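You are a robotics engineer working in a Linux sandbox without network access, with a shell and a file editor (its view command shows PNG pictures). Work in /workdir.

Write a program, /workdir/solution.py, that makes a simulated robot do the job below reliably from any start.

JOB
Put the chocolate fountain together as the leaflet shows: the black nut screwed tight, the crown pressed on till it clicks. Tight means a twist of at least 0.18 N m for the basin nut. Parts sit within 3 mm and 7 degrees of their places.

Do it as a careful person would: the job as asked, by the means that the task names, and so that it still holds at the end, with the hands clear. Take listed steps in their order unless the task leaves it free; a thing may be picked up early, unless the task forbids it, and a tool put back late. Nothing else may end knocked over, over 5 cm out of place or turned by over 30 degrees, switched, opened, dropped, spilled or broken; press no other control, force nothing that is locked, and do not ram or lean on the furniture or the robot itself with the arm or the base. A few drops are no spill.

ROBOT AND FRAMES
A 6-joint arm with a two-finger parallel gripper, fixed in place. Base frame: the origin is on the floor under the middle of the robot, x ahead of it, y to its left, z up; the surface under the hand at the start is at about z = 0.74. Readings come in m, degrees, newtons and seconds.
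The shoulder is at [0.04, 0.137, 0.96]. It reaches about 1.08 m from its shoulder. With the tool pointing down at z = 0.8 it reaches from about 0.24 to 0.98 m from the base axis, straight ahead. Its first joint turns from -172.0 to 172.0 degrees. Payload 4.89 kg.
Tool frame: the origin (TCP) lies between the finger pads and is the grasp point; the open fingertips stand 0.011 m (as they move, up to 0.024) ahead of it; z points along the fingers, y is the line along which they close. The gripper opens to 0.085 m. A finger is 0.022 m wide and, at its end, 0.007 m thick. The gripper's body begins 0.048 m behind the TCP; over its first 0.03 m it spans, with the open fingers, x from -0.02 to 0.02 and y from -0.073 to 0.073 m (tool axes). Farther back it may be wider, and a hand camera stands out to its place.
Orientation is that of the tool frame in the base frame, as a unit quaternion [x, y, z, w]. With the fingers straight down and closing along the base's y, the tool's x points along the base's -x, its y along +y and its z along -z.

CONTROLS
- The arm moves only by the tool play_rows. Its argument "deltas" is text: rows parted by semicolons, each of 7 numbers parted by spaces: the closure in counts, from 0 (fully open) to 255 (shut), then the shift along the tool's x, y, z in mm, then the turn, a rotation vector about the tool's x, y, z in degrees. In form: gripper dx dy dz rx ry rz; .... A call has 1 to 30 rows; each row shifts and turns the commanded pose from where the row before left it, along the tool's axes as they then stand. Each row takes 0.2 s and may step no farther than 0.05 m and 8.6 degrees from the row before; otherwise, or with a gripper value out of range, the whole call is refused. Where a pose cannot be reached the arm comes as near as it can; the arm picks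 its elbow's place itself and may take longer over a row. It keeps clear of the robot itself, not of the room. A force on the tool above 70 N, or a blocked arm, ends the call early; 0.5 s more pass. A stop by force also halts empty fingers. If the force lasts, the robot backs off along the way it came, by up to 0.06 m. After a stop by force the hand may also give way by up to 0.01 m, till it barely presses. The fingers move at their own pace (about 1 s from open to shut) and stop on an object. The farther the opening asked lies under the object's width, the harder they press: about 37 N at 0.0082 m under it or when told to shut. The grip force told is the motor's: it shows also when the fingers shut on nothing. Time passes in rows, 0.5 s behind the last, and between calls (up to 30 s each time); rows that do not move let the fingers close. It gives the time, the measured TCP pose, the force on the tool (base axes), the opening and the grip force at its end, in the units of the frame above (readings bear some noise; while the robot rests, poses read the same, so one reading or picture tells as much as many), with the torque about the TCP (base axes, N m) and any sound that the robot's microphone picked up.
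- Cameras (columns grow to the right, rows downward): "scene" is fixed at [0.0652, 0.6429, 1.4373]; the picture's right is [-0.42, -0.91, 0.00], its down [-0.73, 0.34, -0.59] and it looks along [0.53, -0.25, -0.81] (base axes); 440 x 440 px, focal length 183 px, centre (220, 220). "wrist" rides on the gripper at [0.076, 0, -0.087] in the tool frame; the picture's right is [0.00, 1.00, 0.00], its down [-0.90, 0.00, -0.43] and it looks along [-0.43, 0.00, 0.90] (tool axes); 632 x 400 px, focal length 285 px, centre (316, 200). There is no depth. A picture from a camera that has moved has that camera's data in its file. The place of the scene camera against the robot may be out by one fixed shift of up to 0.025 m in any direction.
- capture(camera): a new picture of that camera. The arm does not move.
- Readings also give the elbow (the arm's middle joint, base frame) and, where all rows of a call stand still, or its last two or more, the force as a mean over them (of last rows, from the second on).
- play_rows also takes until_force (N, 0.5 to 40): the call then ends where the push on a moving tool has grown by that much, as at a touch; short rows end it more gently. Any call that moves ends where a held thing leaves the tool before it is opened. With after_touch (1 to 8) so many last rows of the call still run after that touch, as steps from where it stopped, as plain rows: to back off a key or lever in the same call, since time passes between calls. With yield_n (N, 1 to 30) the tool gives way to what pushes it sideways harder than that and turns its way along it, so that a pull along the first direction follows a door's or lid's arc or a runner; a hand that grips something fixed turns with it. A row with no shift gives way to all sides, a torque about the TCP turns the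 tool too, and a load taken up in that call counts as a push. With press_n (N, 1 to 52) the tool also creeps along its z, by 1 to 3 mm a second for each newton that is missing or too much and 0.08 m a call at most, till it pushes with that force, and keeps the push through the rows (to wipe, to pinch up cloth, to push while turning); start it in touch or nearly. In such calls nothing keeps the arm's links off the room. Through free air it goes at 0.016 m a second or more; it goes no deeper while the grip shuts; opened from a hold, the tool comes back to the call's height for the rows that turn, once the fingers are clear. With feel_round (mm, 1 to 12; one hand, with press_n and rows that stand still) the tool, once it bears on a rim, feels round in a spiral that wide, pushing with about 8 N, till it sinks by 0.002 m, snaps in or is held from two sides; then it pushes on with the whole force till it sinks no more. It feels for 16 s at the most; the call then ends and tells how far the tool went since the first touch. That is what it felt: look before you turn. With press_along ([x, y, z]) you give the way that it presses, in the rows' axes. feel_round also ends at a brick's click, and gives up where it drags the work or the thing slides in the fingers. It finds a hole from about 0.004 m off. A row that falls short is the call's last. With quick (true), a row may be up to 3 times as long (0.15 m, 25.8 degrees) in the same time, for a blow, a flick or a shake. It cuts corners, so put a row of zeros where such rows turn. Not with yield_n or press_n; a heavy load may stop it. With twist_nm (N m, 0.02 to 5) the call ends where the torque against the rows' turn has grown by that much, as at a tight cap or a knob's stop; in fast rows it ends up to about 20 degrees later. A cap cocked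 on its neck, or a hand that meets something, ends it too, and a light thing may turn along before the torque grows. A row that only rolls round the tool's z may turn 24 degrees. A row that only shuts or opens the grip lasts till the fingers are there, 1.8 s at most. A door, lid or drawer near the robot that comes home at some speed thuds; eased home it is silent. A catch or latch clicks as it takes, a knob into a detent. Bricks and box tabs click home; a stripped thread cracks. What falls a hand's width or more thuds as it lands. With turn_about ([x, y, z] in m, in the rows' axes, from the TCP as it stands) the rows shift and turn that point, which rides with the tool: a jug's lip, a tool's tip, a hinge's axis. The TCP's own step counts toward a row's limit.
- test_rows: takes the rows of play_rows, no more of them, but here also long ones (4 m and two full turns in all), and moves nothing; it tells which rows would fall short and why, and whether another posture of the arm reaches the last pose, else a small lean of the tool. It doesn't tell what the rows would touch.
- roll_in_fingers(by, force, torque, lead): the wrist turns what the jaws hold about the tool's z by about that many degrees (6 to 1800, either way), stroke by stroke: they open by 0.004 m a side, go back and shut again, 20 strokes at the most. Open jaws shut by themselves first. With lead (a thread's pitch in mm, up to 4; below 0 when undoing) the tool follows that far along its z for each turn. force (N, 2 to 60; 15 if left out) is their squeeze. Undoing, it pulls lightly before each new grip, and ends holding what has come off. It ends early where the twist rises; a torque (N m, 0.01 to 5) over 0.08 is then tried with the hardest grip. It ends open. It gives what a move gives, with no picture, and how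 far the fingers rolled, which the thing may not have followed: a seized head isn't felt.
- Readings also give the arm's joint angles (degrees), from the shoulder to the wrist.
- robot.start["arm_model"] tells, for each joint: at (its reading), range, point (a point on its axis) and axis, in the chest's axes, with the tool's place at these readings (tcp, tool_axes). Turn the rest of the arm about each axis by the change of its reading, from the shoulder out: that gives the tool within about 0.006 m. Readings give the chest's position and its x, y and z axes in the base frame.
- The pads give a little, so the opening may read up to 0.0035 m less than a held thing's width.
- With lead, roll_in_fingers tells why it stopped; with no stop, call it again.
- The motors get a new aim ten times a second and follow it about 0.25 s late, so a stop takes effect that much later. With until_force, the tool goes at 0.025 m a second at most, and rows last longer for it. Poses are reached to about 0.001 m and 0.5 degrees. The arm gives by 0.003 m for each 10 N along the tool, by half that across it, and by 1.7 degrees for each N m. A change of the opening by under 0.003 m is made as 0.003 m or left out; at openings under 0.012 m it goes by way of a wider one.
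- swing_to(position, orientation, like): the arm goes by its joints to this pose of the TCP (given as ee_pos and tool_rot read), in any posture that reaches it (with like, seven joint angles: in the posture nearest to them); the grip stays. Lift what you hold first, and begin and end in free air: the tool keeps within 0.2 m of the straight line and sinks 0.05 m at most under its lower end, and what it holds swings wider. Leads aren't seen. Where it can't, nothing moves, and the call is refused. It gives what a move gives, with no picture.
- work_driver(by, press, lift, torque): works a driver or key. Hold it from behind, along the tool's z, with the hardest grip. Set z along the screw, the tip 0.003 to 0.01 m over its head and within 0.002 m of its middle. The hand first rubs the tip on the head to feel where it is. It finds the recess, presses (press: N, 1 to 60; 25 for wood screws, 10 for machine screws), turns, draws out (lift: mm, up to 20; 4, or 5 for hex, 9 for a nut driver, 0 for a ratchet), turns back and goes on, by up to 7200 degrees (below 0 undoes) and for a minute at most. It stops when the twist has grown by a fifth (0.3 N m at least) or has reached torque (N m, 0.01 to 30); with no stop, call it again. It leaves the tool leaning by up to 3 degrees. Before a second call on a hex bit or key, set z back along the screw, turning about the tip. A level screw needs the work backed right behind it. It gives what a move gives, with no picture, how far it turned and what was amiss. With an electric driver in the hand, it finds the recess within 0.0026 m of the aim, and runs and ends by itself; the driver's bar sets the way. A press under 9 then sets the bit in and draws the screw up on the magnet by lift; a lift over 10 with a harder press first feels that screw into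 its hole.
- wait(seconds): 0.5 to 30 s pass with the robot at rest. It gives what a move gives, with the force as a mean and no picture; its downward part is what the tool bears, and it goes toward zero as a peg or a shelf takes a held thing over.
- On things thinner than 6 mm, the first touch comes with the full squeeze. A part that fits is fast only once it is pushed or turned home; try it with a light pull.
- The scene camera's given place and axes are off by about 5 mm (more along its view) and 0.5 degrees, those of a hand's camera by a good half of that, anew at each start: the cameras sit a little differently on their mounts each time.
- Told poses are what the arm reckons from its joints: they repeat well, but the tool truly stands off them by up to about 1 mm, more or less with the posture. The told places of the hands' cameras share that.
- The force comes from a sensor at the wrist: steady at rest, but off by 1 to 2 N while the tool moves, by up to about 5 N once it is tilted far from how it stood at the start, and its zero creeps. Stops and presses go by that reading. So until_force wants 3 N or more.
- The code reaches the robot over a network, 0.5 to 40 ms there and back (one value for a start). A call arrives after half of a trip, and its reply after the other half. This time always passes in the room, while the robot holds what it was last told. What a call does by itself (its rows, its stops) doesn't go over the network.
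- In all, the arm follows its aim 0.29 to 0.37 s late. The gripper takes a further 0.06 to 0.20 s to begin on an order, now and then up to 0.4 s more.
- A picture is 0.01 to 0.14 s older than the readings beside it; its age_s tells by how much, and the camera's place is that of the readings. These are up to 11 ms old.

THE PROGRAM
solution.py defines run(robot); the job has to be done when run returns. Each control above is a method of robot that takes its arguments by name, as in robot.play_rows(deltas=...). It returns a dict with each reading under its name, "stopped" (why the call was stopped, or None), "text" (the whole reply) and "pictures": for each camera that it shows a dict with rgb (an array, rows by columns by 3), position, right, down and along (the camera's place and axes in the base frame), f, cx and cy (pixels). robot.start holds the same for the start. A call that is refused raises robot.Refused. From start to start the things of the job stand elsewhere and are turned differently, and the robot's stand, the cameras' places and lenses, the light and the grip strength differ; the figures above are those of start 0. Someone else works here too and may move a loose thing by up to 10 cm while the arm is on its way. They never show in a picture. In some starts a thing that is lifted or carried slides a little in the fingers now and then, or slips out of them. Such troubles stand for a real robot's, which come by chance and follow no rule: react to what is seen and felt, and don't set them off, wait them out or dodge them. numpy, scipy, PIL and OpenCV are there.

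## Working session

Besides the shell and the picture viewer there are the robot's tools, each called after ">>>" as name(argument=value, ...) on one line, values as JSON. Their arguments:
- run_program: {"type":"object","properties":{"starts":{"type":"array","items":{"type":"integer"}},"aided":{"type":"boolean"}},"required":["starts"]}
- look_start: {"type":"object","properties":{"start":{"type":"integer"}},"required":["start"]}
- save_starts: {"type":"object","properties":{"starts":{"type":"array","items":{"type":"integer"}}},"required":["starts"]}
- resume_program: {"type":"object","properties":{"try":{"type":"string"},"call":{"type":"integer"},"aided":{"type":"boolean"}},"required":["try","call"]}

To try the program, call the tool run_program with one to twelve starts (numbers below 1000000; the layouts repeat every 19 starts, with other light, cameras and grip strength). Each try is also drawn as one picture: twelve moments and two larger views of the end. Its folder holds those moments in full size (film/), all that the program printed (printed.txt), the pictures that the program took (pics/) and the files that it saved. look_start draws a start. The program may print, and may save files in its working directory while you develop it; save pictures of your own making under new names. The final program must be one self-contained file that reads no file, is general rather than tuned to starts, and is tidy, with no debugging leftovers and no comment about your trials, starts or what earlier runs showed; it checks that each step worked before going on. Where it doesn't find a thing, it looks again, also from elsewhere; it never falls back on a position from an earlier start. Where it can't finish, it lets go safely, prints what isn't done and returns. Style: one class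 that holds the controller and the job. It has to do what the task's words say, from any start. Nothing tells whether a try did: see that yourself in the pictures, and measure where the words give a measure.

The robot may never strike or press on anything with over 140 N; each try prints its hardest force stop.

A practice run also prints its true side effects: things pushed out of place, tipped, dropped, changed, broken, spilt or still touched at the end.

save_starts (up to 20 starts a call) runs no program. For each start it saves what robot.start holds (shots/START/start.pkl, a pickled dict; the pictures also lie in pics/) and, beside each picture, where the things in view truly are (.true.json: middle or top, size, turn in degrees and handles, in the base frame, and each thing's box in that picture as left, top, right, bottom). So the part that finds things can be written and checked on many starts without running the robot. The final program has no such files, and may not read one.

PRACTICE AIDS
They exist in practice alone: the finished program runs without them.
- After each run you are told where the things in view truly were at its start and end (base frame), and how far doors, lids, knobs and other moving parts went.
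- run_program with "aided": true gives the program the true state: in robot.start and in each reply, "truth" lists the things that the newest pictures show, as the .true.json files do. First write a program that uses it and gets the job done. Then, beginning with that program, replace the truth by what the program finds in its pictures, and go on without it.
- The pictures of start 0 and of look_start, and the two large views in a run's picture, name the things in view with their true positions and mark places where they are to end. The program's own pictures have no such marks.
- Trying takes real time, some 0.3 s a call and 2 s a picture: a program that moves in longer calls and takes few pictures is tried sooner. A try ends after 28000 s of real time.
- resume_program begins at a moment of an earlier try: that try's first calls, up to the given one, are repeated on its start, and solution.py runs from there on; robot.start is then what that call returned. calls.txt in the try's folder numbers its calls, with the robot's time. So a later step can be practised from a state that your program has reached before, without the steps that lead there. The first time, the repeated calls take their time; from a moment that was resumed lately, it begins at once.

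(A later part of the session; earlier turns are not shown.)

```bash
cd /workdir && ls && wc -l src/*.py dev/*.py && cat dev/make.sh && cat src/a_geometry.py
```

```text
__pycache__
dev
pics
runs
shots
solution.py
src
src_v1
start0
   345 src/a_geometry.py
   448 src/b_vision.py
   114 src/c_head.py
   135 src/c_plan.py
   202 src/d_look.py
   195 src/e_job.py
    62 dev/debug.py
    23 dev/drops.py
    15 dev/ex1.py
    32 dev/ex2.py
    28 dev/ex3.py
    30 dev/ex4.py
    14 dev/ex5.py
    26 dev/ex6.py
    15 dev/ex7.py
    27 dev/ex8.py
    32 dev/feas.py
    34 dev/fit.py
    27 dev/fit1.py
    37 dev/fit2.py
    37 dev/fit3.py
    26 dev/helix.py
    42 dev/helix2.py
   107 dev/job_truth.py
    23 dev/layouts.py
     1 dev/layouts_literal.py
    18 dev/leaf.py
   103 dev/lib.py
    13 dev/mont.py
    22 dev/odd.py
    13 dev/off.py
     7 dev/ovs.py
    70 dev/shape.py
    18 dev/sheet.py
    15 dev/show.py
    13 dev/sub.py
    11 dev/t1.py
    20 dev/t10.py
    14 dev/t11.py
    17 dev/t2.py
     9 dev/t3.py
    24 dev/t4.py
    17 dev/t5.py
    28 dev/t6.py
    14 dev/t7.py
    37 dev/t8.py
    11 dev/t9.py
    28 dev/vis.py
  2599 total
cd /workdir; cat src/*.py > solution.py; [ "$1" = clean ] || cat dev/debug.py >> solution.py; [ "$1" = drops ] && cat dev/drops.py >> solution.py; python3 -m py_compile solution.py && wc -l solution.py
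"""Puts the chocolate fountain together: basin, nut, tower, auger, three tiers, crown.

All parts are bodies of revolution. Their outlines serve both to find them in the wrist camera's
pictures and to keep the arm clear of them. Lengths are in m unless they stand beside MM.
"""
import math
from collections import namedtuple
from functools import lru_cache

import cv2
import numpy as np
from scipy import ndimage, optimize
from scipy.spatial.transform import Rotation

MM = 1e-3
UP = np.array([0.0, 0.0, 1.0])
FINGERS_DOWN = np.diag([1.0, -1.0, -1.0])
FULL_OPENING = 0.085
TABLE = 0.74

# Half sections as (radius, height above the foot), in mm.
OUTLINES = {
    'base': [(0, 0), (70, 0), (69.5, 55), (56, 72), (54, 74.5), (12, 75), (12, 95), (10.5, 97.3), (7.3, 97.3),
             (4.3, 94), (4.3, 79), (0, 79)],
    'knob': [(60, 10), (79, 10), (79, 45), (60, 45)],
    'basin': [(12.8, 0), (52, 0), (68, 11), (78, 24), (82, 34), (84.4, 43.3), (80.3, 43.3), (78, 34), (74, 24),
              (65, 13), (50, 3.3), (12.8, 3.3)],
    'nut': [(12.6, 0), (16.5, 0), (16.8, 11), (16, 13), (12.6, 13)],
    'tower': [(21.5, 0), (24.5, 0), (24.5, 52), (21.5, 55), (21.5, 88), (18.5, 91), (18.5, 121), (15.5, 124),
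              (15.5, 156.5), (12.6, 157.3), (12.6, 20), (21.5, 16)],
    'auger': [(0, 0), (4, 0), (4.5, 20), (11.3, 20), (11.3, 150), (4.5, 150), (4.5, 158), (6.6, 161), (6.6, 177.3),
              (0, 177.3)],
    'stand': [(0, 0), (45, 0), (45, 66), (0, 66)],
    'large tier': [(61, 0), (64, 0), (55, 10), (42, 19), (26, 26), (25.2, 42), (22.1, 42), (22.1, 23.5), (41, 16),
                   (53, 8)],
    'medium tier': [(47, 0), (50, 0), (43, 9), (34, 16), (23, 21), (22.2, 37), (19.1, 37), (19.1, 18.4), (33, 13),
                    (41, 7)],
    'small tier': [(35, 0), (38, 0), (33, 8), (27, 14), (20, 17.5), (19.2, 33.4), (16.1, 33.4), (16.1, 15), (26, 11),
                   (31, 6)],
    'crown': [(16, 0), (19.3, 0), (19.3, 10), (28, 19), (28, 32.2), (26.1, 32.2), (26, 21), (18.4, 13.2), (9.4, 13.2),
              (9.4, 10.5), (16, 10.5)],
}

# width: across the grip; tips: the fingertips' height above the part's foot; seat: the foot's height
# above the table when the part is in place; entry: the same when it first meets the fountain;
# rests: the tilts, in degrees, at which it can come to rest on the table.
Step = namedtuple('Step', 'width tips seat entry rests')
STEPS = {
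    'basin': Step(7 * MM, 27 * MM, 75 * MM, 97 * MM, (0, 180)),
    'nut': Step(34 * MM, 2 * MM, 84 * MM, 97 * MM, (0, 90)),
    'tower': Step(31 * MM, 126 * MM, 78 * MM, 97 * MM, (0, 95)),
    'auger': Step(13 * MM, 160 * MM, 79 * MM, 236 * MM, (90,)),
    'large tier': Step(50 * MM, 27.5 * MM, 108 * MM, 257 * MM, (0, 133, 180)),
    'medium tier': Step(44 * MM, 23 * MM, 149 * MM, 257 * MM, (0, 127, 180)),
    'small tier': Step(38 * MM, 19.5 * MM, 186 * MM, 257 * MM, (0, 119, 180)),
    'crown': Step(56 * MM, 7 * MM, 225.5 * MM, 257 * MM, (0, 65, 90, 180)),
}
NUT_HOME, NUT_PITCH, NUT_TWIST = 78 * MM, 2, 0.24
AUGER_FOOT = 6 * MM
STAND_WIDTH, STAND_HEIGHT = 64 * MM, 66 * MM
BOARD_WIDTH, BOARD_LENGTH, BOARD_LEAN = 0.42, 0.305, math.radians(30)

# A body's frame has its origin in the middle of its foot and its z along its axis.
Body = namedtuple('Body', 'name pose')
Grasp = namedtuple('Grasp', 'pose cost')
Arm = namedtuple('Arm', 'shoulder upper fore offset wrist hand limits')


# ---------------------------------------------------------------- poses

def unit(v):
    return v / np.maximum(np.linalg.norm(v, axis=-1, keepdims=True), 1e-12)


def wrap(angle):
    return (angle + np.pi) % (2 * np.pi) - np.pi


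def level(angle):
    """The level unit vector with this heading."""
    angle = np.asarray(angle, float)
    return np.stack([np.cos(angle), np.sin(angle), np.zeros_like(angle)], -1)


def turn(rotvec):
    return Rotation.from_rotvec(rotvec).as_matrix()


def pose_of(position=(0, 0, 0), axes=np.eye(3)):
    position, axes = np.asarray(position, float), np.asarray(axes, float)
    pose = np.zeros(np.broadcast_shapes(position.shape[:-1], axes.shape[:-2]) + (4, 4))
    pose[..., :3, :3], pose[..., :3, 3], pose[..., 3, 3] = axes, position, 1
    return pose


def shifted(pose, by):
    return pose_of(pose[..., :3, 3] + by, pose[..., :3, :3])


def carried(pose, points):
    return points @ np.swapaxes(pose[..., :3, :3], -1, -2) + pose[..., None, :3, 3]


def swing(source, target):
    """The rotation vector of the shortest turn from one direction to another."""
    normal = np.cross(source, target)
    return unit(normal) * math.atan2(np.linalg.norm(normal), source @ target)


def nudge(twist):
    """The pose for a small shift and turn."""
    twist = np.asarray(twist, float)
    return pose_of(twist[..., :3], turn(twist[..., 3:]))


def spins(count):
    """Poses that turn about z in so many even steps."""
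    return pose_of(axes=turn(np.arange(count)[:, None] * 2 * np.pi / count * UP))


def foot_of(body):
    return body.pose[:3, 3]


def moved(body, by):
    return Body(body.name, by @ body.pose)


def tilt_of(body):
    return math.degrees(math.acos(np.clip(body.pose[2, 2], -1, 1)))


# ---------------------------------------------------------------- shapes

FIELD_CELL, FIELD_BORDER = 0.25 * MM, 40 * MM


@lru_cache(None)
def size_of(name):
    """Greatest radius and height."""
    return tuple(np.max(OUTLINES[name], axis=0) * MM)


@lru_cache(None)
def distance_field(name):
    radius, height = size_of(name)
    solid = np.zeros((int((height + 2 * FIELD_BORDER) / FIELD_CELL), int((radius + FIELD_BORDER) / FIELD_CELL)),
                     np.uint8)
    corners = (np.array(OUTLINES[name]) * MM + [0, FIELD_BORDER]) / FIELD_CELL
    cv2.fillPoly(solid, [np.round(corners).astype(np.int32)], 1)
    outside, inside = (cv2.distanceTransform(mask, cv2.DIST_L2, 5) for mask in (1 - solid, solid))
    return (outside - inside) * FIELD_CELL


def on_axis(body, height):
    return foot_of(body) + height * body.pose[:3, 2]


def middle_of(body):
    return on_axis(body, size_of(body.name)[1] / 2)


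def apart(a, b):
    """The level distance between two bodies' middles."""
    return math.hypot(*(middle_of(a) - middle_of(b))[:2])


def astray(a, b):
    """How far the ends of a body's axis lie apart in two of its poses."""
    return max(np.linalg.norm(on_axis(a, height) - on_axis(b, height)) for height in (0, size_of(a.name)[1]))


def bottom_of(body):
    radius, height = np.array(OUTLINES[body.name]).T * MM
    return foot_of(body)[2] + (height * body.pose[2, 2] - radius * math.hypot(*body.pose[:2, 2])).min()


def at_rest(name, rotvec, spot):
    """The part, turned so, with its middle over the spot and its lowest point at the spot's height."""
    part = Body(name, pose_of(axes=turn(rotvec)))
    return moved(part, pose_of(spot - np.r_[middle_of(part)[:2], bottom_of(part)]))


def distance_to(body, points):
    """Signed distance from the points to the body's surface."""
    offset = points - foot_of(body)
    if body.name == 'leaflet':
        return distance_to_board(offset @ body.pose[:3, :3])
    if body.name == 'wall':
        return -offset @ body.pose[:3, 1]
    if body.name == 'stand':
        gaps = np.abs(offset @ body.pose[:3, :3] - STAND_HEIGHT / 2 * UP) - np.array([STAND_WIDTH, STAND_WIDTH, STAND_HEIGHT]) / 2
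        return np.linalg.norm(np.maximum(gaps, 0), axis=-1) + np.minimum(gaps.max(-1), 0)
    field = distance_field(body.name)
    height = offset @ body.pose[:3, 2]
    column = np.sqrt(np.maximum(np.einsum('...i,...i', offset, offset) - height ** 2, 0)) / FIELD_CELL
    row = (height + FIELD_BORDER) / FIELD_CELL
    near_row, near_column = np.clip(row, 0, field.shape[0] - 1), np.minimum(column, field.shape[1] - 1)
    beyond = np.hypot(row - near_row, column - near_column) * FIELD_CELL
    return field[(near_row + 0.5).astype(int), (near_column + 0.5).astype(int)] + 0.7 * beyond


def distance_to_board(points):
    """The leaflet's board leans back from its foot line; the room under it counts as taken."""
    side, back, height = np.moveaxis(points, -1, 0)
    gaps = np.array([np.max([height * math.sin(BOARD_LEAN) - back * math.cos(BOARD_LEAN), back - 0.2,
                             height - BOARD_LENGTH * math.cos(BOARD_LEAN)], axis=0), np.abs(side) - BOARD_WIDTH / 2])
    return np.hypot(*np.maximum(gaps, 0)) + np.minimum(gaps.max(0), 0)


def along_polygon(corners, spacing):
    corners = np.asarray(corners, float)
    return np.concatenate([np.linspace(a, b, int(np.linalg.norm(b - a) / spacing) + 1, endpoint=False)
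                           for a, b in zip(corners, np.roll(corners, -1, axis=0))])


@lru_cache(None)
def skin_of(name):
    """Points on the outside of a part, in its own frame."""
    hull = cv2.convexHull(np.array(OUTLINES[name] + [(0, 0)], np.float32))[:, 0]
    section = along_polygon(hull, 30) * MM
    angles = np.linspace(0, 2 * np.pi, 24 if size_of(name)[0] > 0.03 else 8, endpoint=False)
    return (section[:, None, :1] * level(angles) + section[:, None, 1:] * UP).reshape(-1, 3)


# ---------------------------------------------------------------- hand and arm

def fingertip(opening):
    """How far the fingertips stand ahead of the TCP."""
    return math.sqrt(0.0575 ** 2 - (opening / 2 - 0.0055) ** 2) - 0.033


def finger_slabs(opening):
    """One finger's links as (half thickness, outline in the tool's y and z), in mm; the pad comes first."""
    y, z = opening / 2 / MM, fingertip(opening) / MM
    return [(11, [(y, z), (y + 7.5, z), (y + 10, z - 22), (y + 10, z - 38), (y, z - 38)]),
            (14, [(y + 2, z - 34), (y + 12, z - 22), (y + 32, z - 46), (y + 32, z - 56), (y + 2, z - 50)]),
            (20, [(0, -50), (y + 1, z - 40), (y + 14, z - 42), (y + 32, z - 50), (73, -68), (73, -92), (0, -95)])]


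@lru_cache(None)
def hand_points(opening):
    """Points on the hand in the tool frame, and which of them belong to the fingers' ends."""
    points, ends = [], []
    for index, (half, outline) in enumerate(finger_slabs(opening)):
        edge = [(x, side * y, z) for y, z in along_polygon(outline, 13) for side in (-1, 1) for x in (-half, 0, half)]
        points += edge
        ends += [index < 2] * len(edge)
    camera = [(x, y, z) for x, z in along_polygon([(54, -80), (92, -80), (102, -100), (90, -130), (40, -130)], 16)
              for y in (-25, -8, 8, 25)]
    housing = [(40 * math.cos(a), 40 * math.sin(a), z) for a in np.arange(16) * np.pi / 8 for z in (-76, -95, -115)]
    points += camera + housing
    ends += [False] * len(camera + housing)
    return np.array(points) * MM, np.array(ends)


def read_arm(start):
    model = start['arm_model']
    point, axis = np.array(model['point']), np.array(model['axis'])

    def across(vector, normal):
        return np.linalg.norm(vector - normal * (vector @ normal))

    limits = np.array(model['range'])[[0, 1, 3, 4, 5, 6]] + [[5, -5], [5, -5], [12, -12], [8, -8], [0, 0], [8, -8]]
    limits[4] = 25, 155
    return Arm(np.array(start['chest position']) + point[0], across(point[3] - point[1], axis[1]),
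               across(point[4] - point[3], axis[1]), (point[5] - point[0]) @ axis[1],
               across(point[6] - point[5], axis[6]), (np.array(model['tcp']) - point[5]) @ axis[6],
               np.radians(limits))


LINK_RADIUS = 0.052


def solve_arm(arm, poses):
    """Joint angles (nan out of reach) for tool poses, elbow up, and the centres of balls that cover the links."""
    x, y, z = (poses[..., :3, i] for i in range(3))
    wrist = poses[..., :3, 3] - arm.hand * z - arm.shoulder
    with np.errstate(invalid='ignore'):
        pan = np.arctan2(wrist[..., 1], wrist[..., 0]) - np.arcsin(arm.offset / np.hypot(wrist[..., 0], wrist[..., 1]))
        out, left = level(pan), level(pan + np.pi / 2)
        pitch = np.arctan2((z * out).sum(-1), -z[..., 2])
        link = out * np.cos(pitch)[..., None] + UP * np.sin(pitch)[..., None]
        bend = wrist - arm.wrist * link
        reach, rise = (bend * out).sum(-1), bend[..., 2]
        elbow = np.arccos((reach ** 2 + rise ** 2 - arm.upper ** 2 - arm.fore ** 2) / (2 * arm.upper * arm.fore))
    lift = np.arctan2(reach, rise) - np.arctan2(arm.fore * np.sin(elbow), arm.upper + arm.fore * np.cos(elbow))
    joints = np.stack([pan, lift, elbow, lift + elbow + pitch, np.arccos(np.clip((z * left).sum(-1), -1, 1)),
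                       np.arctan2((y * link).sum(-1), -(x * link).sum(-1))], -1)
    knee = arm.upper * (out * np.sin(lift)[..., None] + UP * np.cos(lift)[..., None])
    chain = [(knee, bend - arm.offset * left, 9), (bend - arm.offset * left, bend + 0.015 * left, 5),
             (bend - 0.015 * link, wrist + 0.015 * link, 4), (wrist - 0.015 * z, wrist + (arm.hand - 0.15) * z, 4)]
    balls = np.stack([a + (b - a) * t for a, b, count in chain for t in np.linspace(0, 1, count)], -2)
    return joints, balls + arm.shoulder


def polar_state(arm, pose):
    """A pose as radius and bearing round the arm's axis, height, the hand's heading and its lean."""
    offset = pose[:3, 3] - arm.shoulder
    bearing = math.atan2(offset[1], offset[0])
    lean = swing(-UP, pose[:3, 2])
    ahead = turn(-lean) @ pose[:3, 0]
    heading = math.atan2(ahead[1], ahead[0])
    joints = np.nan_to_num(solve_arm(arm, pose)[0])
    by_joints = wrap(joints[0] - bearing) - joints[5]
    relative = by_joints + wrap(heading - bearing - np.pi - by_joints)
    return np.array([math.hypot(*offset[:2]), bearing, pose[2, 3], relative, *(turn(-heading * UP) @ lean)[:2]])


def polar_poses(arm, states):
    radius, bearing, height, relative = states[:, :4].T
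    position = arm.shoulder * [1, 1, 0] + radius[:, None] * level(bearing) + height[:, None] * UP
    lean = np.column_stack([states[:, 4:], np.zeros(len(states))])
    return pose_of(position, turn((bearing + np.pi + relative)[:, None] * UP) @ turn(lean) @ FINGERS_DOWN)


def span(a, b):
    """About how far the hand's points travel between two polar states."""
    change = b - a
    return max(np.linalg.norm(change[:3] * [1, max(a[0], b[0]), 1]),
               0.2 * (abs(change[3] + change[1]) + np.linalg.norm(change[4:])))


def grasps_for(name):
    """The tool's poses in the frame of a part. The hand leans about its closing line."""
    step = STEPS[name]
    tip = fingertip(step.width)

    def from_above(lean, tips):
        axes = turn([0, math.radians(lean), 0]) @ FINGERS_DOWN
        position = -axes @ [np.clip(lean / 45, -1, 1) * 7 * MM, 0, tip]
        position[2] = tips - (axes @ [np.sign(lean) * 11 * MM, 0, tip])[2]
        return pose_of(position, axes)

    if name == 'basin':
        leaning = [turn([-side * math.radians(9), 0, 0]) @ FINGERS_DOWN for side in (-1, 1)]
        return [Grasp(pose_of([0, side * 78.5 * MM, step.tips] - tip * axes[:, 2], axes), 0)
                for side, axes in zip((-1, 1), leaning)]
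    grasps = [Grasp(from_above(lean, step.tips), abs(lean) / (45 if lean > 0 else 30))
              for lean in (0, 10, 20, 30, 38, 45, 52, 60, -10, -20, -30, -45, -62)]
    if name == 'crown':
        upside_down = pose_of(size_of(name)[1] * UP, FINGERS_DOWN)
        grasps += [Grasp(upside_down @ from_above(lean, 1.5 * MM), (180 - abs(lean)) / 10)
                   for lean in (-70, -62, -52, 52, -40, 40)]
    return grasps
```

```bash
cd /workdir && cat src/b_vision.py
```

```text
# ---------------------------------------------------------------- edges in pictures

# The edges that show, in mm: rings as (radius, height), upright walls as (radius, bottom, top).
RINGS = {
    'base': [(69.5, 55), (54.1, 74.5), (10.5, 97.3), (7.3, 97.3)],
    'basin': [(84.4, 43.3), (80.3, 43.3), (12.8, 3.4)],
    'nut': [(16.3, 0), (12.6, 0), (15.9, 13.1), (12.6, 13.1)],
    'tower': [(24.5, 0), (24.5, 52), (21.5, 55), (21.5, 88), (18.5, 91), (18.5, 121), (15.5, 124), (15.4, 156.5),
              (12.6, 157.3)],
    'auger': [(6.2, 177.3)],
    'stand': [(13, 66)],
    'large tier': [(64, 0.3), (26.2, 26), (25.2, 42), (22.1, 42), (22.2, 23.5)],
    'medium tier': [(49.9, 0.1), (23.2, 21.1), (22.2, 37.1), (19.1, 37.1), (19.2, 18.4)],
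    'small tier': [(37.9, 0.4), (20.1, 17.5), (19.2, 33.4), (16.1, 33.4), (16.1, 15.1)],
    'crown': [(19.3, 0), (16, 0), (28, 19.2), (27.9, 32.2), (26.1, 32.2), (18.4, 13.3), (9.4, 13.2)],
}
WALLS = {
    'base': [(69.8, 8, 55), (12, 78, 95)],
    'nut': [(16.8, 0, 13)],
    'tower': [(24.5, 0, 52), (21.5, 55, 88), (18.5, 91, 121), (15.5, 124, 157)],
    'auger': [(6.6, 161, 177), (4.5, 0, 18), (4.5, 151, 158)],
    'large tier': [(25.2, 27, 42)],
    'medium tier': [(22.2, 22, 37)],
    'small tier': [(19.2, 18.5, 33)],
    'crown': [(19.3, 0, 10), (28, 19, 32)],
}
FLIGHT_RADIUS, FLIGHT_PITCH, FLIGHT_THICKNESS, FLIGHT_SPAN = 11.3, 16.3, 1.5, (22, 148)

# slopes: the brightness gradients; ridges: thin edges by their doubled direction.
View = namedtuple('View', 'camera tool opening focal centre rgb slopes ridges')
Fit = namedtuple('Fit', 'share count bodies')


def told_camera(picture):
    axes = np.column_stack([picture['right'], picture['down'], picture['along']])
    return pose_of(picture['position'], Rotation.from_matrix(axes).as_matrix())


def make_view(picture, tool, opening, mount):
    light = np.log(picture['rgb'].astype(np.float32) + 12)
    dx, dy = (ndimage.gaussian_filter(light, (0.8, 0.8, 0), order=order) for order in ((0, 1, 0), (1, 0, 0)))
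    doubled = ((dx + 1j * dy) ** 2).mean(-1)
    strength, angle = np.sqrt(np.abs(doubled)), np.angle(doubled) / 2
    rows, columns = np.indices(strength.shape, np.float32)
    near, far = ([cv2.remap(strength, columns + d * np.cos(angle), rows + d * np.sin(angle), cv2.INTER_LINEAR)
                  for d in (-reach, reach)] for reach in (1, 3))
    sharp = np.maximum(strength - np.minimum(*far), 0) * (strength >= np.maximum(*near))
    ridges = np.exp(2j * angle) * sharp ** 4 / (sharp ** 4 + (0.008 + 1.5 * np.median(strength)) ** 4)
    return View(tool @ mount, tool, opening, picture['f'],
                np.array([picture['cx'], picture['cy']]) - 0.5, picture['rgb'], np.dstack([dx, dy]),
                np.dstack([ridges.real, ridges.imag]).astype(np.float32))


def project(view, points):
    local = (points - view.camera[:3, 3]) @ view.camera[:3, :3]
    return local[..., :2] / np.maximum(local[..., 2:], 1e-4) * view.focal + view.centre


def project_edges(view, points, tangents):
    """The pixels of points on edges, and the edges' normals in the picture."""
    pixels = project(view, points)
    return pixels, unit(project(view, points + 1e-4 * tangents) - pixels) @ [[0, -1], [1, 0]]


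def sample(image, pixels):
    """The image's values at the pixels; zero outside it."""
    flat = np.clip(pixels, -10, 10000).reshape(-1, 2).astype(np.float32)
    padded = np.pad(flat, ((0, -len(flat) % 512 or 512), (0, 0))).reshape(-1, 512, 2)
    values = cv2.remap(image, padded, None, cv2.INTER_LINEAR).reshape(-1, *image.shape[2:])
    return values[:len(flat)].reshape(pixels.shape[:-1] + image.shape[2:])


def free_pixels(view):
    """One where the fingers aren't in the way."""
    y, z = view.opening / 2 / MM, fingertip(view.opening) / MM
    links = [[(y, z - 3), (y + 7.5, z - 3), (y + 7.5, z - 45), (y, z - 45)],
             [(y + 4, z - 15), (y + 11, z - 15), (y + 12, z - 50), (y + 12, z - 75), (y + 3, z - 75)],
             [(y + 10, z - 51), (y + 27, z - 44), (70, -52), (70, -70), (y + 10, -70)]]
    mask = np.zeros(view.rgb.shape[:2], np.uint8)
    mask[4:-14, 4:-4] = 1
    for outline in links:
        for side in (-1, 1):
            corners = np.array([(x, side * y, z) for y, z in outline for x in (-11, 11)]) * MM
            hull = cv2.convexHull(np.round(project(view, carried(view.tool, corners))).astype(np.int32))
            cv2.fillConvexPoly(mask, hull, 0)
            cv2.polylines(mask, [hull], True, 0, 4)
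    return mask


def edges_of(body, view, spacing):
    """Points on the body's edges as the view has them, `spacing` pixels apart, and the edges' directions."""
    eye = (view.camera[:3, 3] - foot_of(body)) @ body.pose[:3, :3] / MM
    lines, points, tangents = [], [], []

    def count(length, middle):
        return int(length * view.focal / spacing / max(np.linalg.norm(eye - middle), 80)) + 3

    for radius, height in RINGS.get(body.name, ()):
        angles = np.linspace(0, 2 * np.pi, count(2 * np.pi * radius, height * UP) + 5, endpoint=False)
        points.append(radius * level(angles) + height * UP)
        tangents.append(level(angles + np.pi / 2))
    for radius, bottom, top in WALLS.get(body.name, ()):
        if math.hypot(*eye[:2]) > 1.2 * radius:
            for side in (-1, 1):
                out = radius * level(math.atan2(eye[1], eye[0]) + side * math.acos(radius / math.hypot(*eye[:2])))
                lines.append((out + bottom * UP, out + top * UP))
    if body.name == 'flights':
        heights = np.linspace(*FLIGHT_SPAN, count(300, 100 * UP))
        angles = 2 * np.pi * heights / FLIGHT_PITCH
        for side in (-0.5, 0.5):
            points.append(FLIGHT_RADIUS * level(angles) + (heights[:, None] + side * FLIGHT_THICKNESS) * UP)
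            tangents.append(unit(2 * np.pi * FLIGHT_RADIUS * level(angles + np.pi / 2) + FLIGHT_PITCH * UP))
    if body.name == 'stand':
        low = np.array([(-1, -1, 0), (1, -1, 0), (1, 1, 0), (-1, 1, 0)]) * STAND_WIDTH / 2 / MM
        high = low + STAND_HEIGHT / MM * UP
        lines += [*zip(high, np.roll(high, 1, axis=0)), *zip(low, np.roll(low, 1, axis=0)), *zip(low, high)]
    if body.name == 'leaflet':
        across = np.array([BOARD_WIDTH / 2, 0, 0])
        top = BOARD_LENGTH * np.array([0, math.sin(BOARD_LEAN), math.cos(BOARD_LEAN)])
        corners = np.array([-across, across, across + top, top - across]) / MM
        lines += zip(corners, np.roll(corners, 1, axis=0))
    for a, b in lines:
        middle = (a + b) / 2
        run = np.linspace(a, b, count(np.linalg.norm(np.cross(b - a, unit(eye - middle))), middle))[1:-1]
        points.append(run)
        tangents.append(np.broadcast_to(unit(b - a), run.shape))
    return carried(body.pose, np.concatenate(points) * MM), np.concatenate(tangents) @ body.pose[:3, :3].T


def in_sight(points, eye, bodies):
    """Which points no body hides from the eye, by marching along their rays."""
    clear = np.ones(len(points), bool)
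    rays, lengths = unit(eye - points), np.linalg.norm(eye - points, axis=1)
    for body in bodies:
        live, gone = np.flatnonzero(clear), np.full(clear.sum(), 1.2 * MM)
        while len(live):
            gap = distance_to(body, points[live] + gone[:, None] * rays[live])
            clear[live[gap < -0.6 * MM]] = False
            gone += np.maximum(gap, 1.2 * MM + 0.01 * gone)
            going = (gap >= -0.6 * MM) & (gone < lengths[live])
            live, gone = live[going], gone[going]
    return clear


def visible_edges(view, bodies, others=(), spacing=4):
    """The bodies' edge points that the view shows, with their pixels and the edges' normals in the picture."""
    free, found = free_pixels(view), []
    hiding = [body for body in (*bodies, *others) if body.name in OUTLINES]
    for body in bodies:
        points, tangents = edges_of(body, view, spacing)
        keep = sample(free, project(view, points)) > 0
        keep[keep] = in_sight(points[keep], view.camera[:3, 3], hiding)
        found.append(np.hstack([points, tangents])[keep])
    points, tangents = np.hsplit(np.concatenate(found), 2)
    return (points, *project_edges(view, points, tangents))


def pixel_rates(view, points, normals):
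    """How many pixels each edge moves along its normal for a metre's shift of its point."""
    local = (points - view.camera[:3, 3]) @ view.camera[:3, :3]
    rates = np.column_stack([normals, -(normals * local[:, :2]).sum(1) / local[:, 2]]) * view.focal / local[:, 2:]
    return rates @ view.camera[:3, :3].T


def twist_rates(points, rates, frame):
    return np.hstack([rates @ frame[:3, :3], np.cross(points - frame[:3, 3], rates) @ frame[:3, :3]])


def edge_offsets(view, pixels, normals, reach):
    """How far along its normal the picture's edge lies from each pixel, and a weight for it (zero for none)."""
    steps = np.arange(-reach - 0.5, reach + 0.51, 0.5)
    slopes = sample(view.slopes, pixels[:, None] + steps[:, None] * normals[:, None])
    nx, ny = normals[:, None, :1], normals[:, None, 1:]
    across = np.sqrt(((slopes[..., :3] * nx + slopes[..., 3:] * ny) ** 2).mean(-1))
    along = np.sqrt(((slopes[..., :3] * ny - slopes[..., 3:] * nx) ** 2).mean(-1))
    before, here, after = across[:, :-2], across[:, 1:-1], across[:, 2:]
    trust = (here > before) * (here >= after) * here ** 2 / (here ** 2 + 8 * along[:, 1:-1] ** 2 + 0.02 ** 2)
    best = np.arange(len(pixels)), np.argmax(trust * np.sqrt(here) * np.exp(-(steps[1:-1] / reach) ** 2), axis=1)
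    curve = np.minimum(before[best] - 2 * here[best] + after[best], -1e-9)
    return steps[1:-1][best[1]] + np.clip(0.25 * (before[best] - after[best]) / curve, -0.25, 0.25), trust[best]


def robust_solve(rates, offsets, trust, spread, so_far, scale):
    """The change of some unknowns that lays the edges on the picture's; `spread` is how far they may be off."""
    free = np.asarray(spread) > 0
    rates, stiffness = rates[:, free], (1.5 / np.asarray(spread)[free]) ** 2
    change, weights = np.zeros(len(free)), trust
    for _ in range(6):
        change[free] = np.linalg.solve((rates.T * weights) @ rates + np.diag(stiffness),
                                       (rates.T * weights) @ offsets - stiffness * so_far[free])
        weights = trust / (1 + ((offsets - rates @ change[free]) / scale) ** 2)
    return change


def agreement(view, pixels, normals, blur):
    """About 1 where the picture has an edge with this normal within `blur` pixels, about 0 in clutter."""
    ridges = sample(cv2.GaussianBlur(view.ridges, (0, 0), blur) * (2.5 * blur), pixels)
    nx, ny = normals[..., 0], normals[..., 1]
    return np.minimum(ridges[..., 0] * (nx ** 2 - ny ** 2) + ridges[..., 1] * 2 * nx * ny, 1)


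def borne_out(sights, bodies):
    """The bodies' edge points in all the sights, and how well the pictures agree with each.

    A sight is a view together with the other bodies that may be in the way in it.
    """
    found = []
    for view, others in sights:
        points, pixels, normals = visible_edges(view, bodies, others)
        near = np.linalg.norm(points - view.camera[:3, 3], axis=1) < 0.17
        found.append((points, np.where(near, agreement(view, pixels, normals, 1.8), agreement(view, pixels, normals, 1))))
    return map(np.concatenate, zip(*found))


def support(sights, bodies):
    """The share of the bodies' edges that the pictures bear out, and on how many points that rests."""
    _, shares = borne_out(sights, bodies)
    return shares.sum() / (len(shares) + 10), len(shares)


def best_supported(sights, options):
    return max(((support(sights, bodies)[0], bodies) for bodies in options), key=lambda pair: pair[0], default=(0, []))


def best_twist(sights, bodies, twists, blur, frame=None):
    """The bodies after that one of the twists (in `frame`, else the first body's) which suits the pictures best."""
    frame = bodies[0].pose if frame is None else frame
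    moves = frame @ nudge(twists) @ np.linalg.inv(frame)
    total, count = np.zeros(len(moves)), np.zeros(len(moves))
    for view, others in sights:
        points, _, normals = visible_edges(view, bodies, others, spacing=7)
        pixels = project(view, carried(moves, points))
        shown = sample(free_pixels(view), pixels) > 0
        total, count = total + (agreement(view, pixels, normals, blur) * shown).sum(1), count + shown.sum(1)
    return [moved(body, moves[np.argmax(total / (count + 0.3 * count.max() + 1))]) for body in bodies]


def refine(sights, bodies, spread, frame=None, reaches=(3, 2, 1.5)):
    """The bodies, moved as one till their edges lie on those of the pictures."""
    frame, so_far = bodies[0].pose if frame is None else frame, np.zeros(6)
    for reach in reaches:
        rows = []
        for view, others in sights:
            points, pixels, normals = visible_edges(view, bodies, others)
            rows.append((twist_rates(points, pixel_rates(view, points, normals), frame),
                         *edge_offsets(view, pixels, normals, reach)))
        change = robust_solve(*map(np.concatenate, zip(*rows)), spread, so_far, reach / 3)
        so_far += change
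        move = frame @ nudge(change) @ np.linalg.inv(frame)
        bodies, frame = [moved(body, move) for body in bodies], move @ frame
    return bodies


def with_flights(sights, bodies):
    """The bodies and, where the auger is among them, its flights, turned as suits the pictures best."""
    options = [[*bodies, Body('flights', pose)] for body in bodies if body.name == 'auger'
               for pose in body.pose @ spins(10)]
    return best_supported(sights, options)[1] or bodies


def slide_to_fit(sights, stack, reach=0):
    """A stack that rests on something level, slid till it fits the pictures, and how well it then does.

    With a `reach`, all places that near are tried first.
    """
    frame, turnable = pose_of(middle_of(stack[0])), stack[0].name == 'stand' or 10 < tilt_of(stack[0]) < 170
    bodies = with_flights(sights, stack)
    if reach:
        steps = np.linspace(-1, 1, 9)
        twists = grid(reach * steps, reach * steps, MM * np.arange(-1, 2), 0, 0, 0.1 * steps if turnable else 0)
        bodies = best_twist(sights, bodies, twists, 1.5, frame)
    bodies = refine(sights, bodies, [4 * MM, 4 * MM, 0.3 * MM, 0, 0, 0.1 * turnable], frame)
    share, count = support(sights, [body for body in bodies if body.name != 'stand'] or bodies)
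    return Fit(share, count, bodies[:len(stack)])


def grid(*ranges):
    return np.stack(np.meshgrid(*[np.atleast_1d(values) for values in ranges], indexing='ij'), -1).reshape(-1, len(ranges))


def on_plane(view, pixels, height):
    rays = np.column_stack([(pixels - view.centre) / view.focal, np.ones(len(pixels))]) @ view.camera[:3, :3].T
    eye = view.camera[:3, 3]
    return eye[:2] + rays[:, :2] * ((height - eye[2]) / np.minimum(rays[:, 2], -1e-3))[:, None]


def edges_on_plane(view, height):
    """The picture's thin edges cast on a level plane: their places, directions and the lengths they count for."""
    ridges = view.ridges @ [1, 1j] * free_pixels(view)
    rows, columns = np.nonzero(np.abs(ridges) > 0.2)
    pixels, ridges = np.column_stack([columns, rows]), ridges[rows, columns]
    spots = on_plane(view, pixels, height)
    steps = on_plane(view, pixels + level(np.angle(ridges) / 2 + np.pi / 2)[:, :2], height) - spots
    return spots, steps, np.abs(ridges) * np.minimum(np.linalg.norm(steps, axis=1), 2.5 * MM)


def peaks_of(values, count):
    tops = np.argwhere(values == ndimage.maximum_filter(values, 7))
    return tops[np.argsort(-values[tuple(tops.T)])[:count]]


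def ring_centres(views, rings, middle, reach, count):
    """The likeliest places of an upright axis with these rings (radius, z), by the votes of all edge pixels."""
    cell = 2 * MM
    bins = int(2 * reach / cell)
    corner = middle[:2] - reach
    total = 0
    for radius, height in rings:
        spots, steps, weights = map(np.concatenate, zip(*(edges_on_plane(view, height) for view in views)))
        votes = np.zeros((bins, bins), np.float32)
        for side in (-radius, radius):
            cells = np.floor((spots + side * unit(steps) @ [[0, 1], [-1, 0]] - corner) / cell).astype(int)
            inside = np.all((cells >= 0) & (cells < bins), axis=1)
            np.add.at(votes, tuple(cells[inside].T), weights[inside])
        blur = 1 + radius / 0.06
        sharp = cv2.GaussianBlur(votes, (0, 0), blur) - cv2.GaussianBlur(votes, (0, 0), 4 * blur)
        total = total + blur * np.sqrt(np.maximum(sharp, 0))
    return corner + (peaks_of(total, count) + 0.5) * cell


def square_poses(views, height, middle, reach, count):
    """The likeliest places and headings of the stand's top, by the votes of all edge pixels."""
    cell, headings = 3 * MM, 48
    bins = int(2 * reach / cell)
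    corner = middle[:2] - reach
    votes = np.zeros(headings * bins * bins)
    for view in views:
        spots, steps, weights = edges_on_plane(view, height)
        for side in (-1, 1):
            ahead = side * unit(steps)
            heading = np.round(np.arctan2(ahead[:, 1], ahead[:, 0]) / (2 * np.pi) * headings).astype(int) % headings
            along = np.linspace(-0.45, 0.45, 20)[:, None, None]
            cells = np.floor((spots + STAND_WIDTH * (along * ahead + ahead @ [[0, 0.5], [-0.5, 0]]) - corner) / cell)
            inside = np.all((cells >= 0) & (cells < bins), axis=-1)
            index = (heading * bins + cells[..., 0]) * bins + cells[..., 1]
            votes += np.bincount(index[inside].astype(int), (weights * inside)[inside], len(votes))
    votes = ndimage.gaussian_filter(votes.reshape(headings, bins, bins).astype(np.float32), 0.8, mode='wrap')
    total = np.sqrt(votes).reshape(4, -1, bins, bins).sum(0)
    return [(corner + (top + 0.5) * cell, total[:, top[0], top[1]].argmax() * 2 * np.pi / headings)
            for top in peaks_of(total.max(0), count)]


def outline_poses(views, body, middle, reach, count):
    """The likeliest places of a body's middle and turns about the upright, by the votes of all edge pixels."""
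    cell, turns, layer = 3 * MM, 72, 8 * MM
    bins = int(2 * reach / cell)
    corner, centre = middle[:2] - reach, middle_of(body)
    above = views[0]._replace(camera=pose_of(centre + 0.4 * UP, FINGERS_DOWN))
    shapes = [body] + [Body('flights', body.pose)] * (body.name == 'auger')
    points, tangents = map(np.concatenate, zip(*(edges_of(shape, above, 3) for shape in shapes)))
    shown = in_sight(points, above.camera[:3, 3], [body]) & (np.abs(tangents[:, 2]) < 0.8)
    layers = np.round((points[:, 2] - centre[2]) / layer)
    votes = np.zeros(turns * bins * bins)
    for view in views:
        for index in np.unique(layers[shown]):
            chosen = shown & (layers == index)
            arms, ways = (points[chosen] - centre) @ [1, 1j, 0], tangents[chosen] @ [1, 1j, 0]
            spots, steps, weights = edges_on_plane(view, points[chosen, 2].mean())
            for side in (-1, 1):
                angles = np.angle(side * (steps @ [1, 1j])[:, None] / ways)
                cells = (((spots - corner) @ [1, 1j])[:, None] - np.exp(1j * angles) * arms) / cell
                inside = (np.minimum(cells.real, cells.imag) >= 0) & (np.maximum(cells.real, cells.imag) < bins)
                flat = (np.round(angles / (2 * np.pi) * turns) % turns * bins + cells.real // 1) * bins + cells.imag // 1
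                votes += np.bincount(flat[inside].astype(int), (weights[:, None] * inside)[inside], len(votes))
    votes = votes.reshape(turns, bins, bins).astype(np.float32)
    votes = ndimage.gaussian_filter(votes, 0.8, mode='wrap') - ndimage.uniform_filter(votes, 9, mode='wrap')
    return [(corner + (top[1:] + 0.5) * cell, top[0] * 2 * np.pi / turns) for top in peaks_of(votes, count)]


def straight_lines(views, height, count):
    """The longest straight edges on a level plane, each as the heading of its normal and its distance from the origin."""
    spots, steps, weights = map(np.concatenate, zip(*(edges_on_plane(view, height) for view in views)))
    cell, bins, headings = 4 * MM, 400, np.radians(np.arange(360))
    votes = np.zeros((len(headings), bins))
    for tally, normal in zip(votes, level(headings)[:, :2]):
        cells = (spots @ normal / cell).astype(int)
        fitting = (np.abs(unit(steps) @ normal) < 0.12) & (cells > 0) & (cells < bins)
        tally += np.bincount(cells[fitting], weights[fitting], bins)
    return [(headings[row], (column + 0.5) * cell) for row, column in peaks_of(votes, count)]


def candidates(stack, views, middle, reach, count):
    """A stack of bodies, slid to each place within `reach` of `middle` where the pictures hint at it."""
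    lowest = stack[0]
    if lowest.name == 'stand':
        stack = [moved(body, pose_of(axes=lowest.pose[:3, :3].T)) for body in stack]
        places = square_poses(views, foot_of(lowest)[2] + STAND_HEIGHT, middle, reach, count)
    elif 10 < tilt_of(lowest) < 170:
        places = outline_poses(views, lowest, middle, reach, count)
    else:
        rings = [(radius * MM, on_axis(body, height * MM)[2]) for body in stack for radius, height in RINGS[body.name]]
        places = [(centre, 0) for centre in ring_centres(views, rings, middle, reach, count)]
    back = pose_of(-middle_of(stack[0]) * [1, 1, 0])
    return [[moved(body, pose_of([*centre, 0], turn(heading * UP)) @ back) for body in stack]
            for centre, heading in places]


def find_leaflets(sights, table):
    """The leaflets on their boards: long straight edges on the table, with a leaning side at one end at least."""
    rated = []
    for heading, distance in straight_lines([view for view, _ in sights], table, 30):
        board = Body('leaflet', pose_of(distance * level(heading) + table * UP, turn((heading - np.pi / 2) * UP)))
        face = board.pose[:3, :3] @ [0, -math.cos(BOARD_LEAN), math.sin(BOARD_LEAN)]
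        facing = [sight for sight in sights if (sight[0].camera[:3, 3] - foot_of(board)) @ face > 0.15]
        if not facing:
            continue
        slides = np.arange(-1, 1, 5 * MM)[:, None] * board.pose[:3, 0]
        points, tangents = edges_of(board, facing[0][0]._replace(camera=shifted(board.pose, 0.6 * UP)), 6)
        total = 0
        for view, _ in facing:
            pixels, normals = project_edges(view, points + slides[:, None], tangents)
            total = total + ((agreement(view, pixels, normals, 2) - 0.2) * sample(free_pixels(view), pixels)).sum(1)
        board = Body('leaflet', shifted(board.pose, slides[np.argmax(total)]))
        board, = refine(facing, [board], [0.01, 0.01, 0, 0, 0, 0.03], reaches=(5, 3, 2))
        points, shares = borne_out(facing, [board])
        at_foot = points[:, 2] < table + MM
        if min(shares[part].sum() / (part.sum() + 20) for part in (at_foot, ~at_foot)) > 0.3:
            rated.append((shares.sum(), board))
    boards = []
    for _, board in sorted(rated, key=lambda pair: -pair[0]):
        if all(np.linalg.norm(foot_of(board) - foot_of(other)) > 0.35 for other in boards):
            boards.append(board)
    return boards


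def calibrate(views, bodies):
    """Adjusts the camera's mount, the table's height and the bodies' places till all the views agree.

    Returns the correction of the mount and the bodies.
    """
    spread = np.r_[3 * MM, 3 * MM, 5 * MM, 0.006, 0.006, 0.006, 1.5 * MM, np.full(2 * len(bodies), 0.02)]
    so_far = np.zeros(len(spread))
    for reach in (6, 6, 4, 4, 3, 2, 2, 1.5, 1.5):
        rows = []
        for view in views:
            view = view._replace(camera=view.camera @ nudge(so_far[:6]))
            for index, body in enumerate(bodies):
                points, pixels, normals = visible_edges(view, [body], [other for other in bodies if other is not body])
                rates, row = pixel_rates(view, points, normals), np.zeros((len(points), len(spread)))
                row[:, :6], row[:, 6] = -twist_rates(points, rates, view.camera), rates[:, 2]
                row[:, 7 + 2 * index:9 + 2 * index] = rates[:, :2]
                rows.append((row, *edge_offsets(view, pixels, normals, reach)))
        change = robust_solve(*map(np.concatenate, zip(*rows)), spread, so_far, reach / 3)
        so_far += change
        bodies = [moved(body, pose_of([*shift, change[6]])) for body, shift in zip(bodies, change[7:].reshape(-1, 2))]
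    return nudge(so_far[:6]), bodies
```

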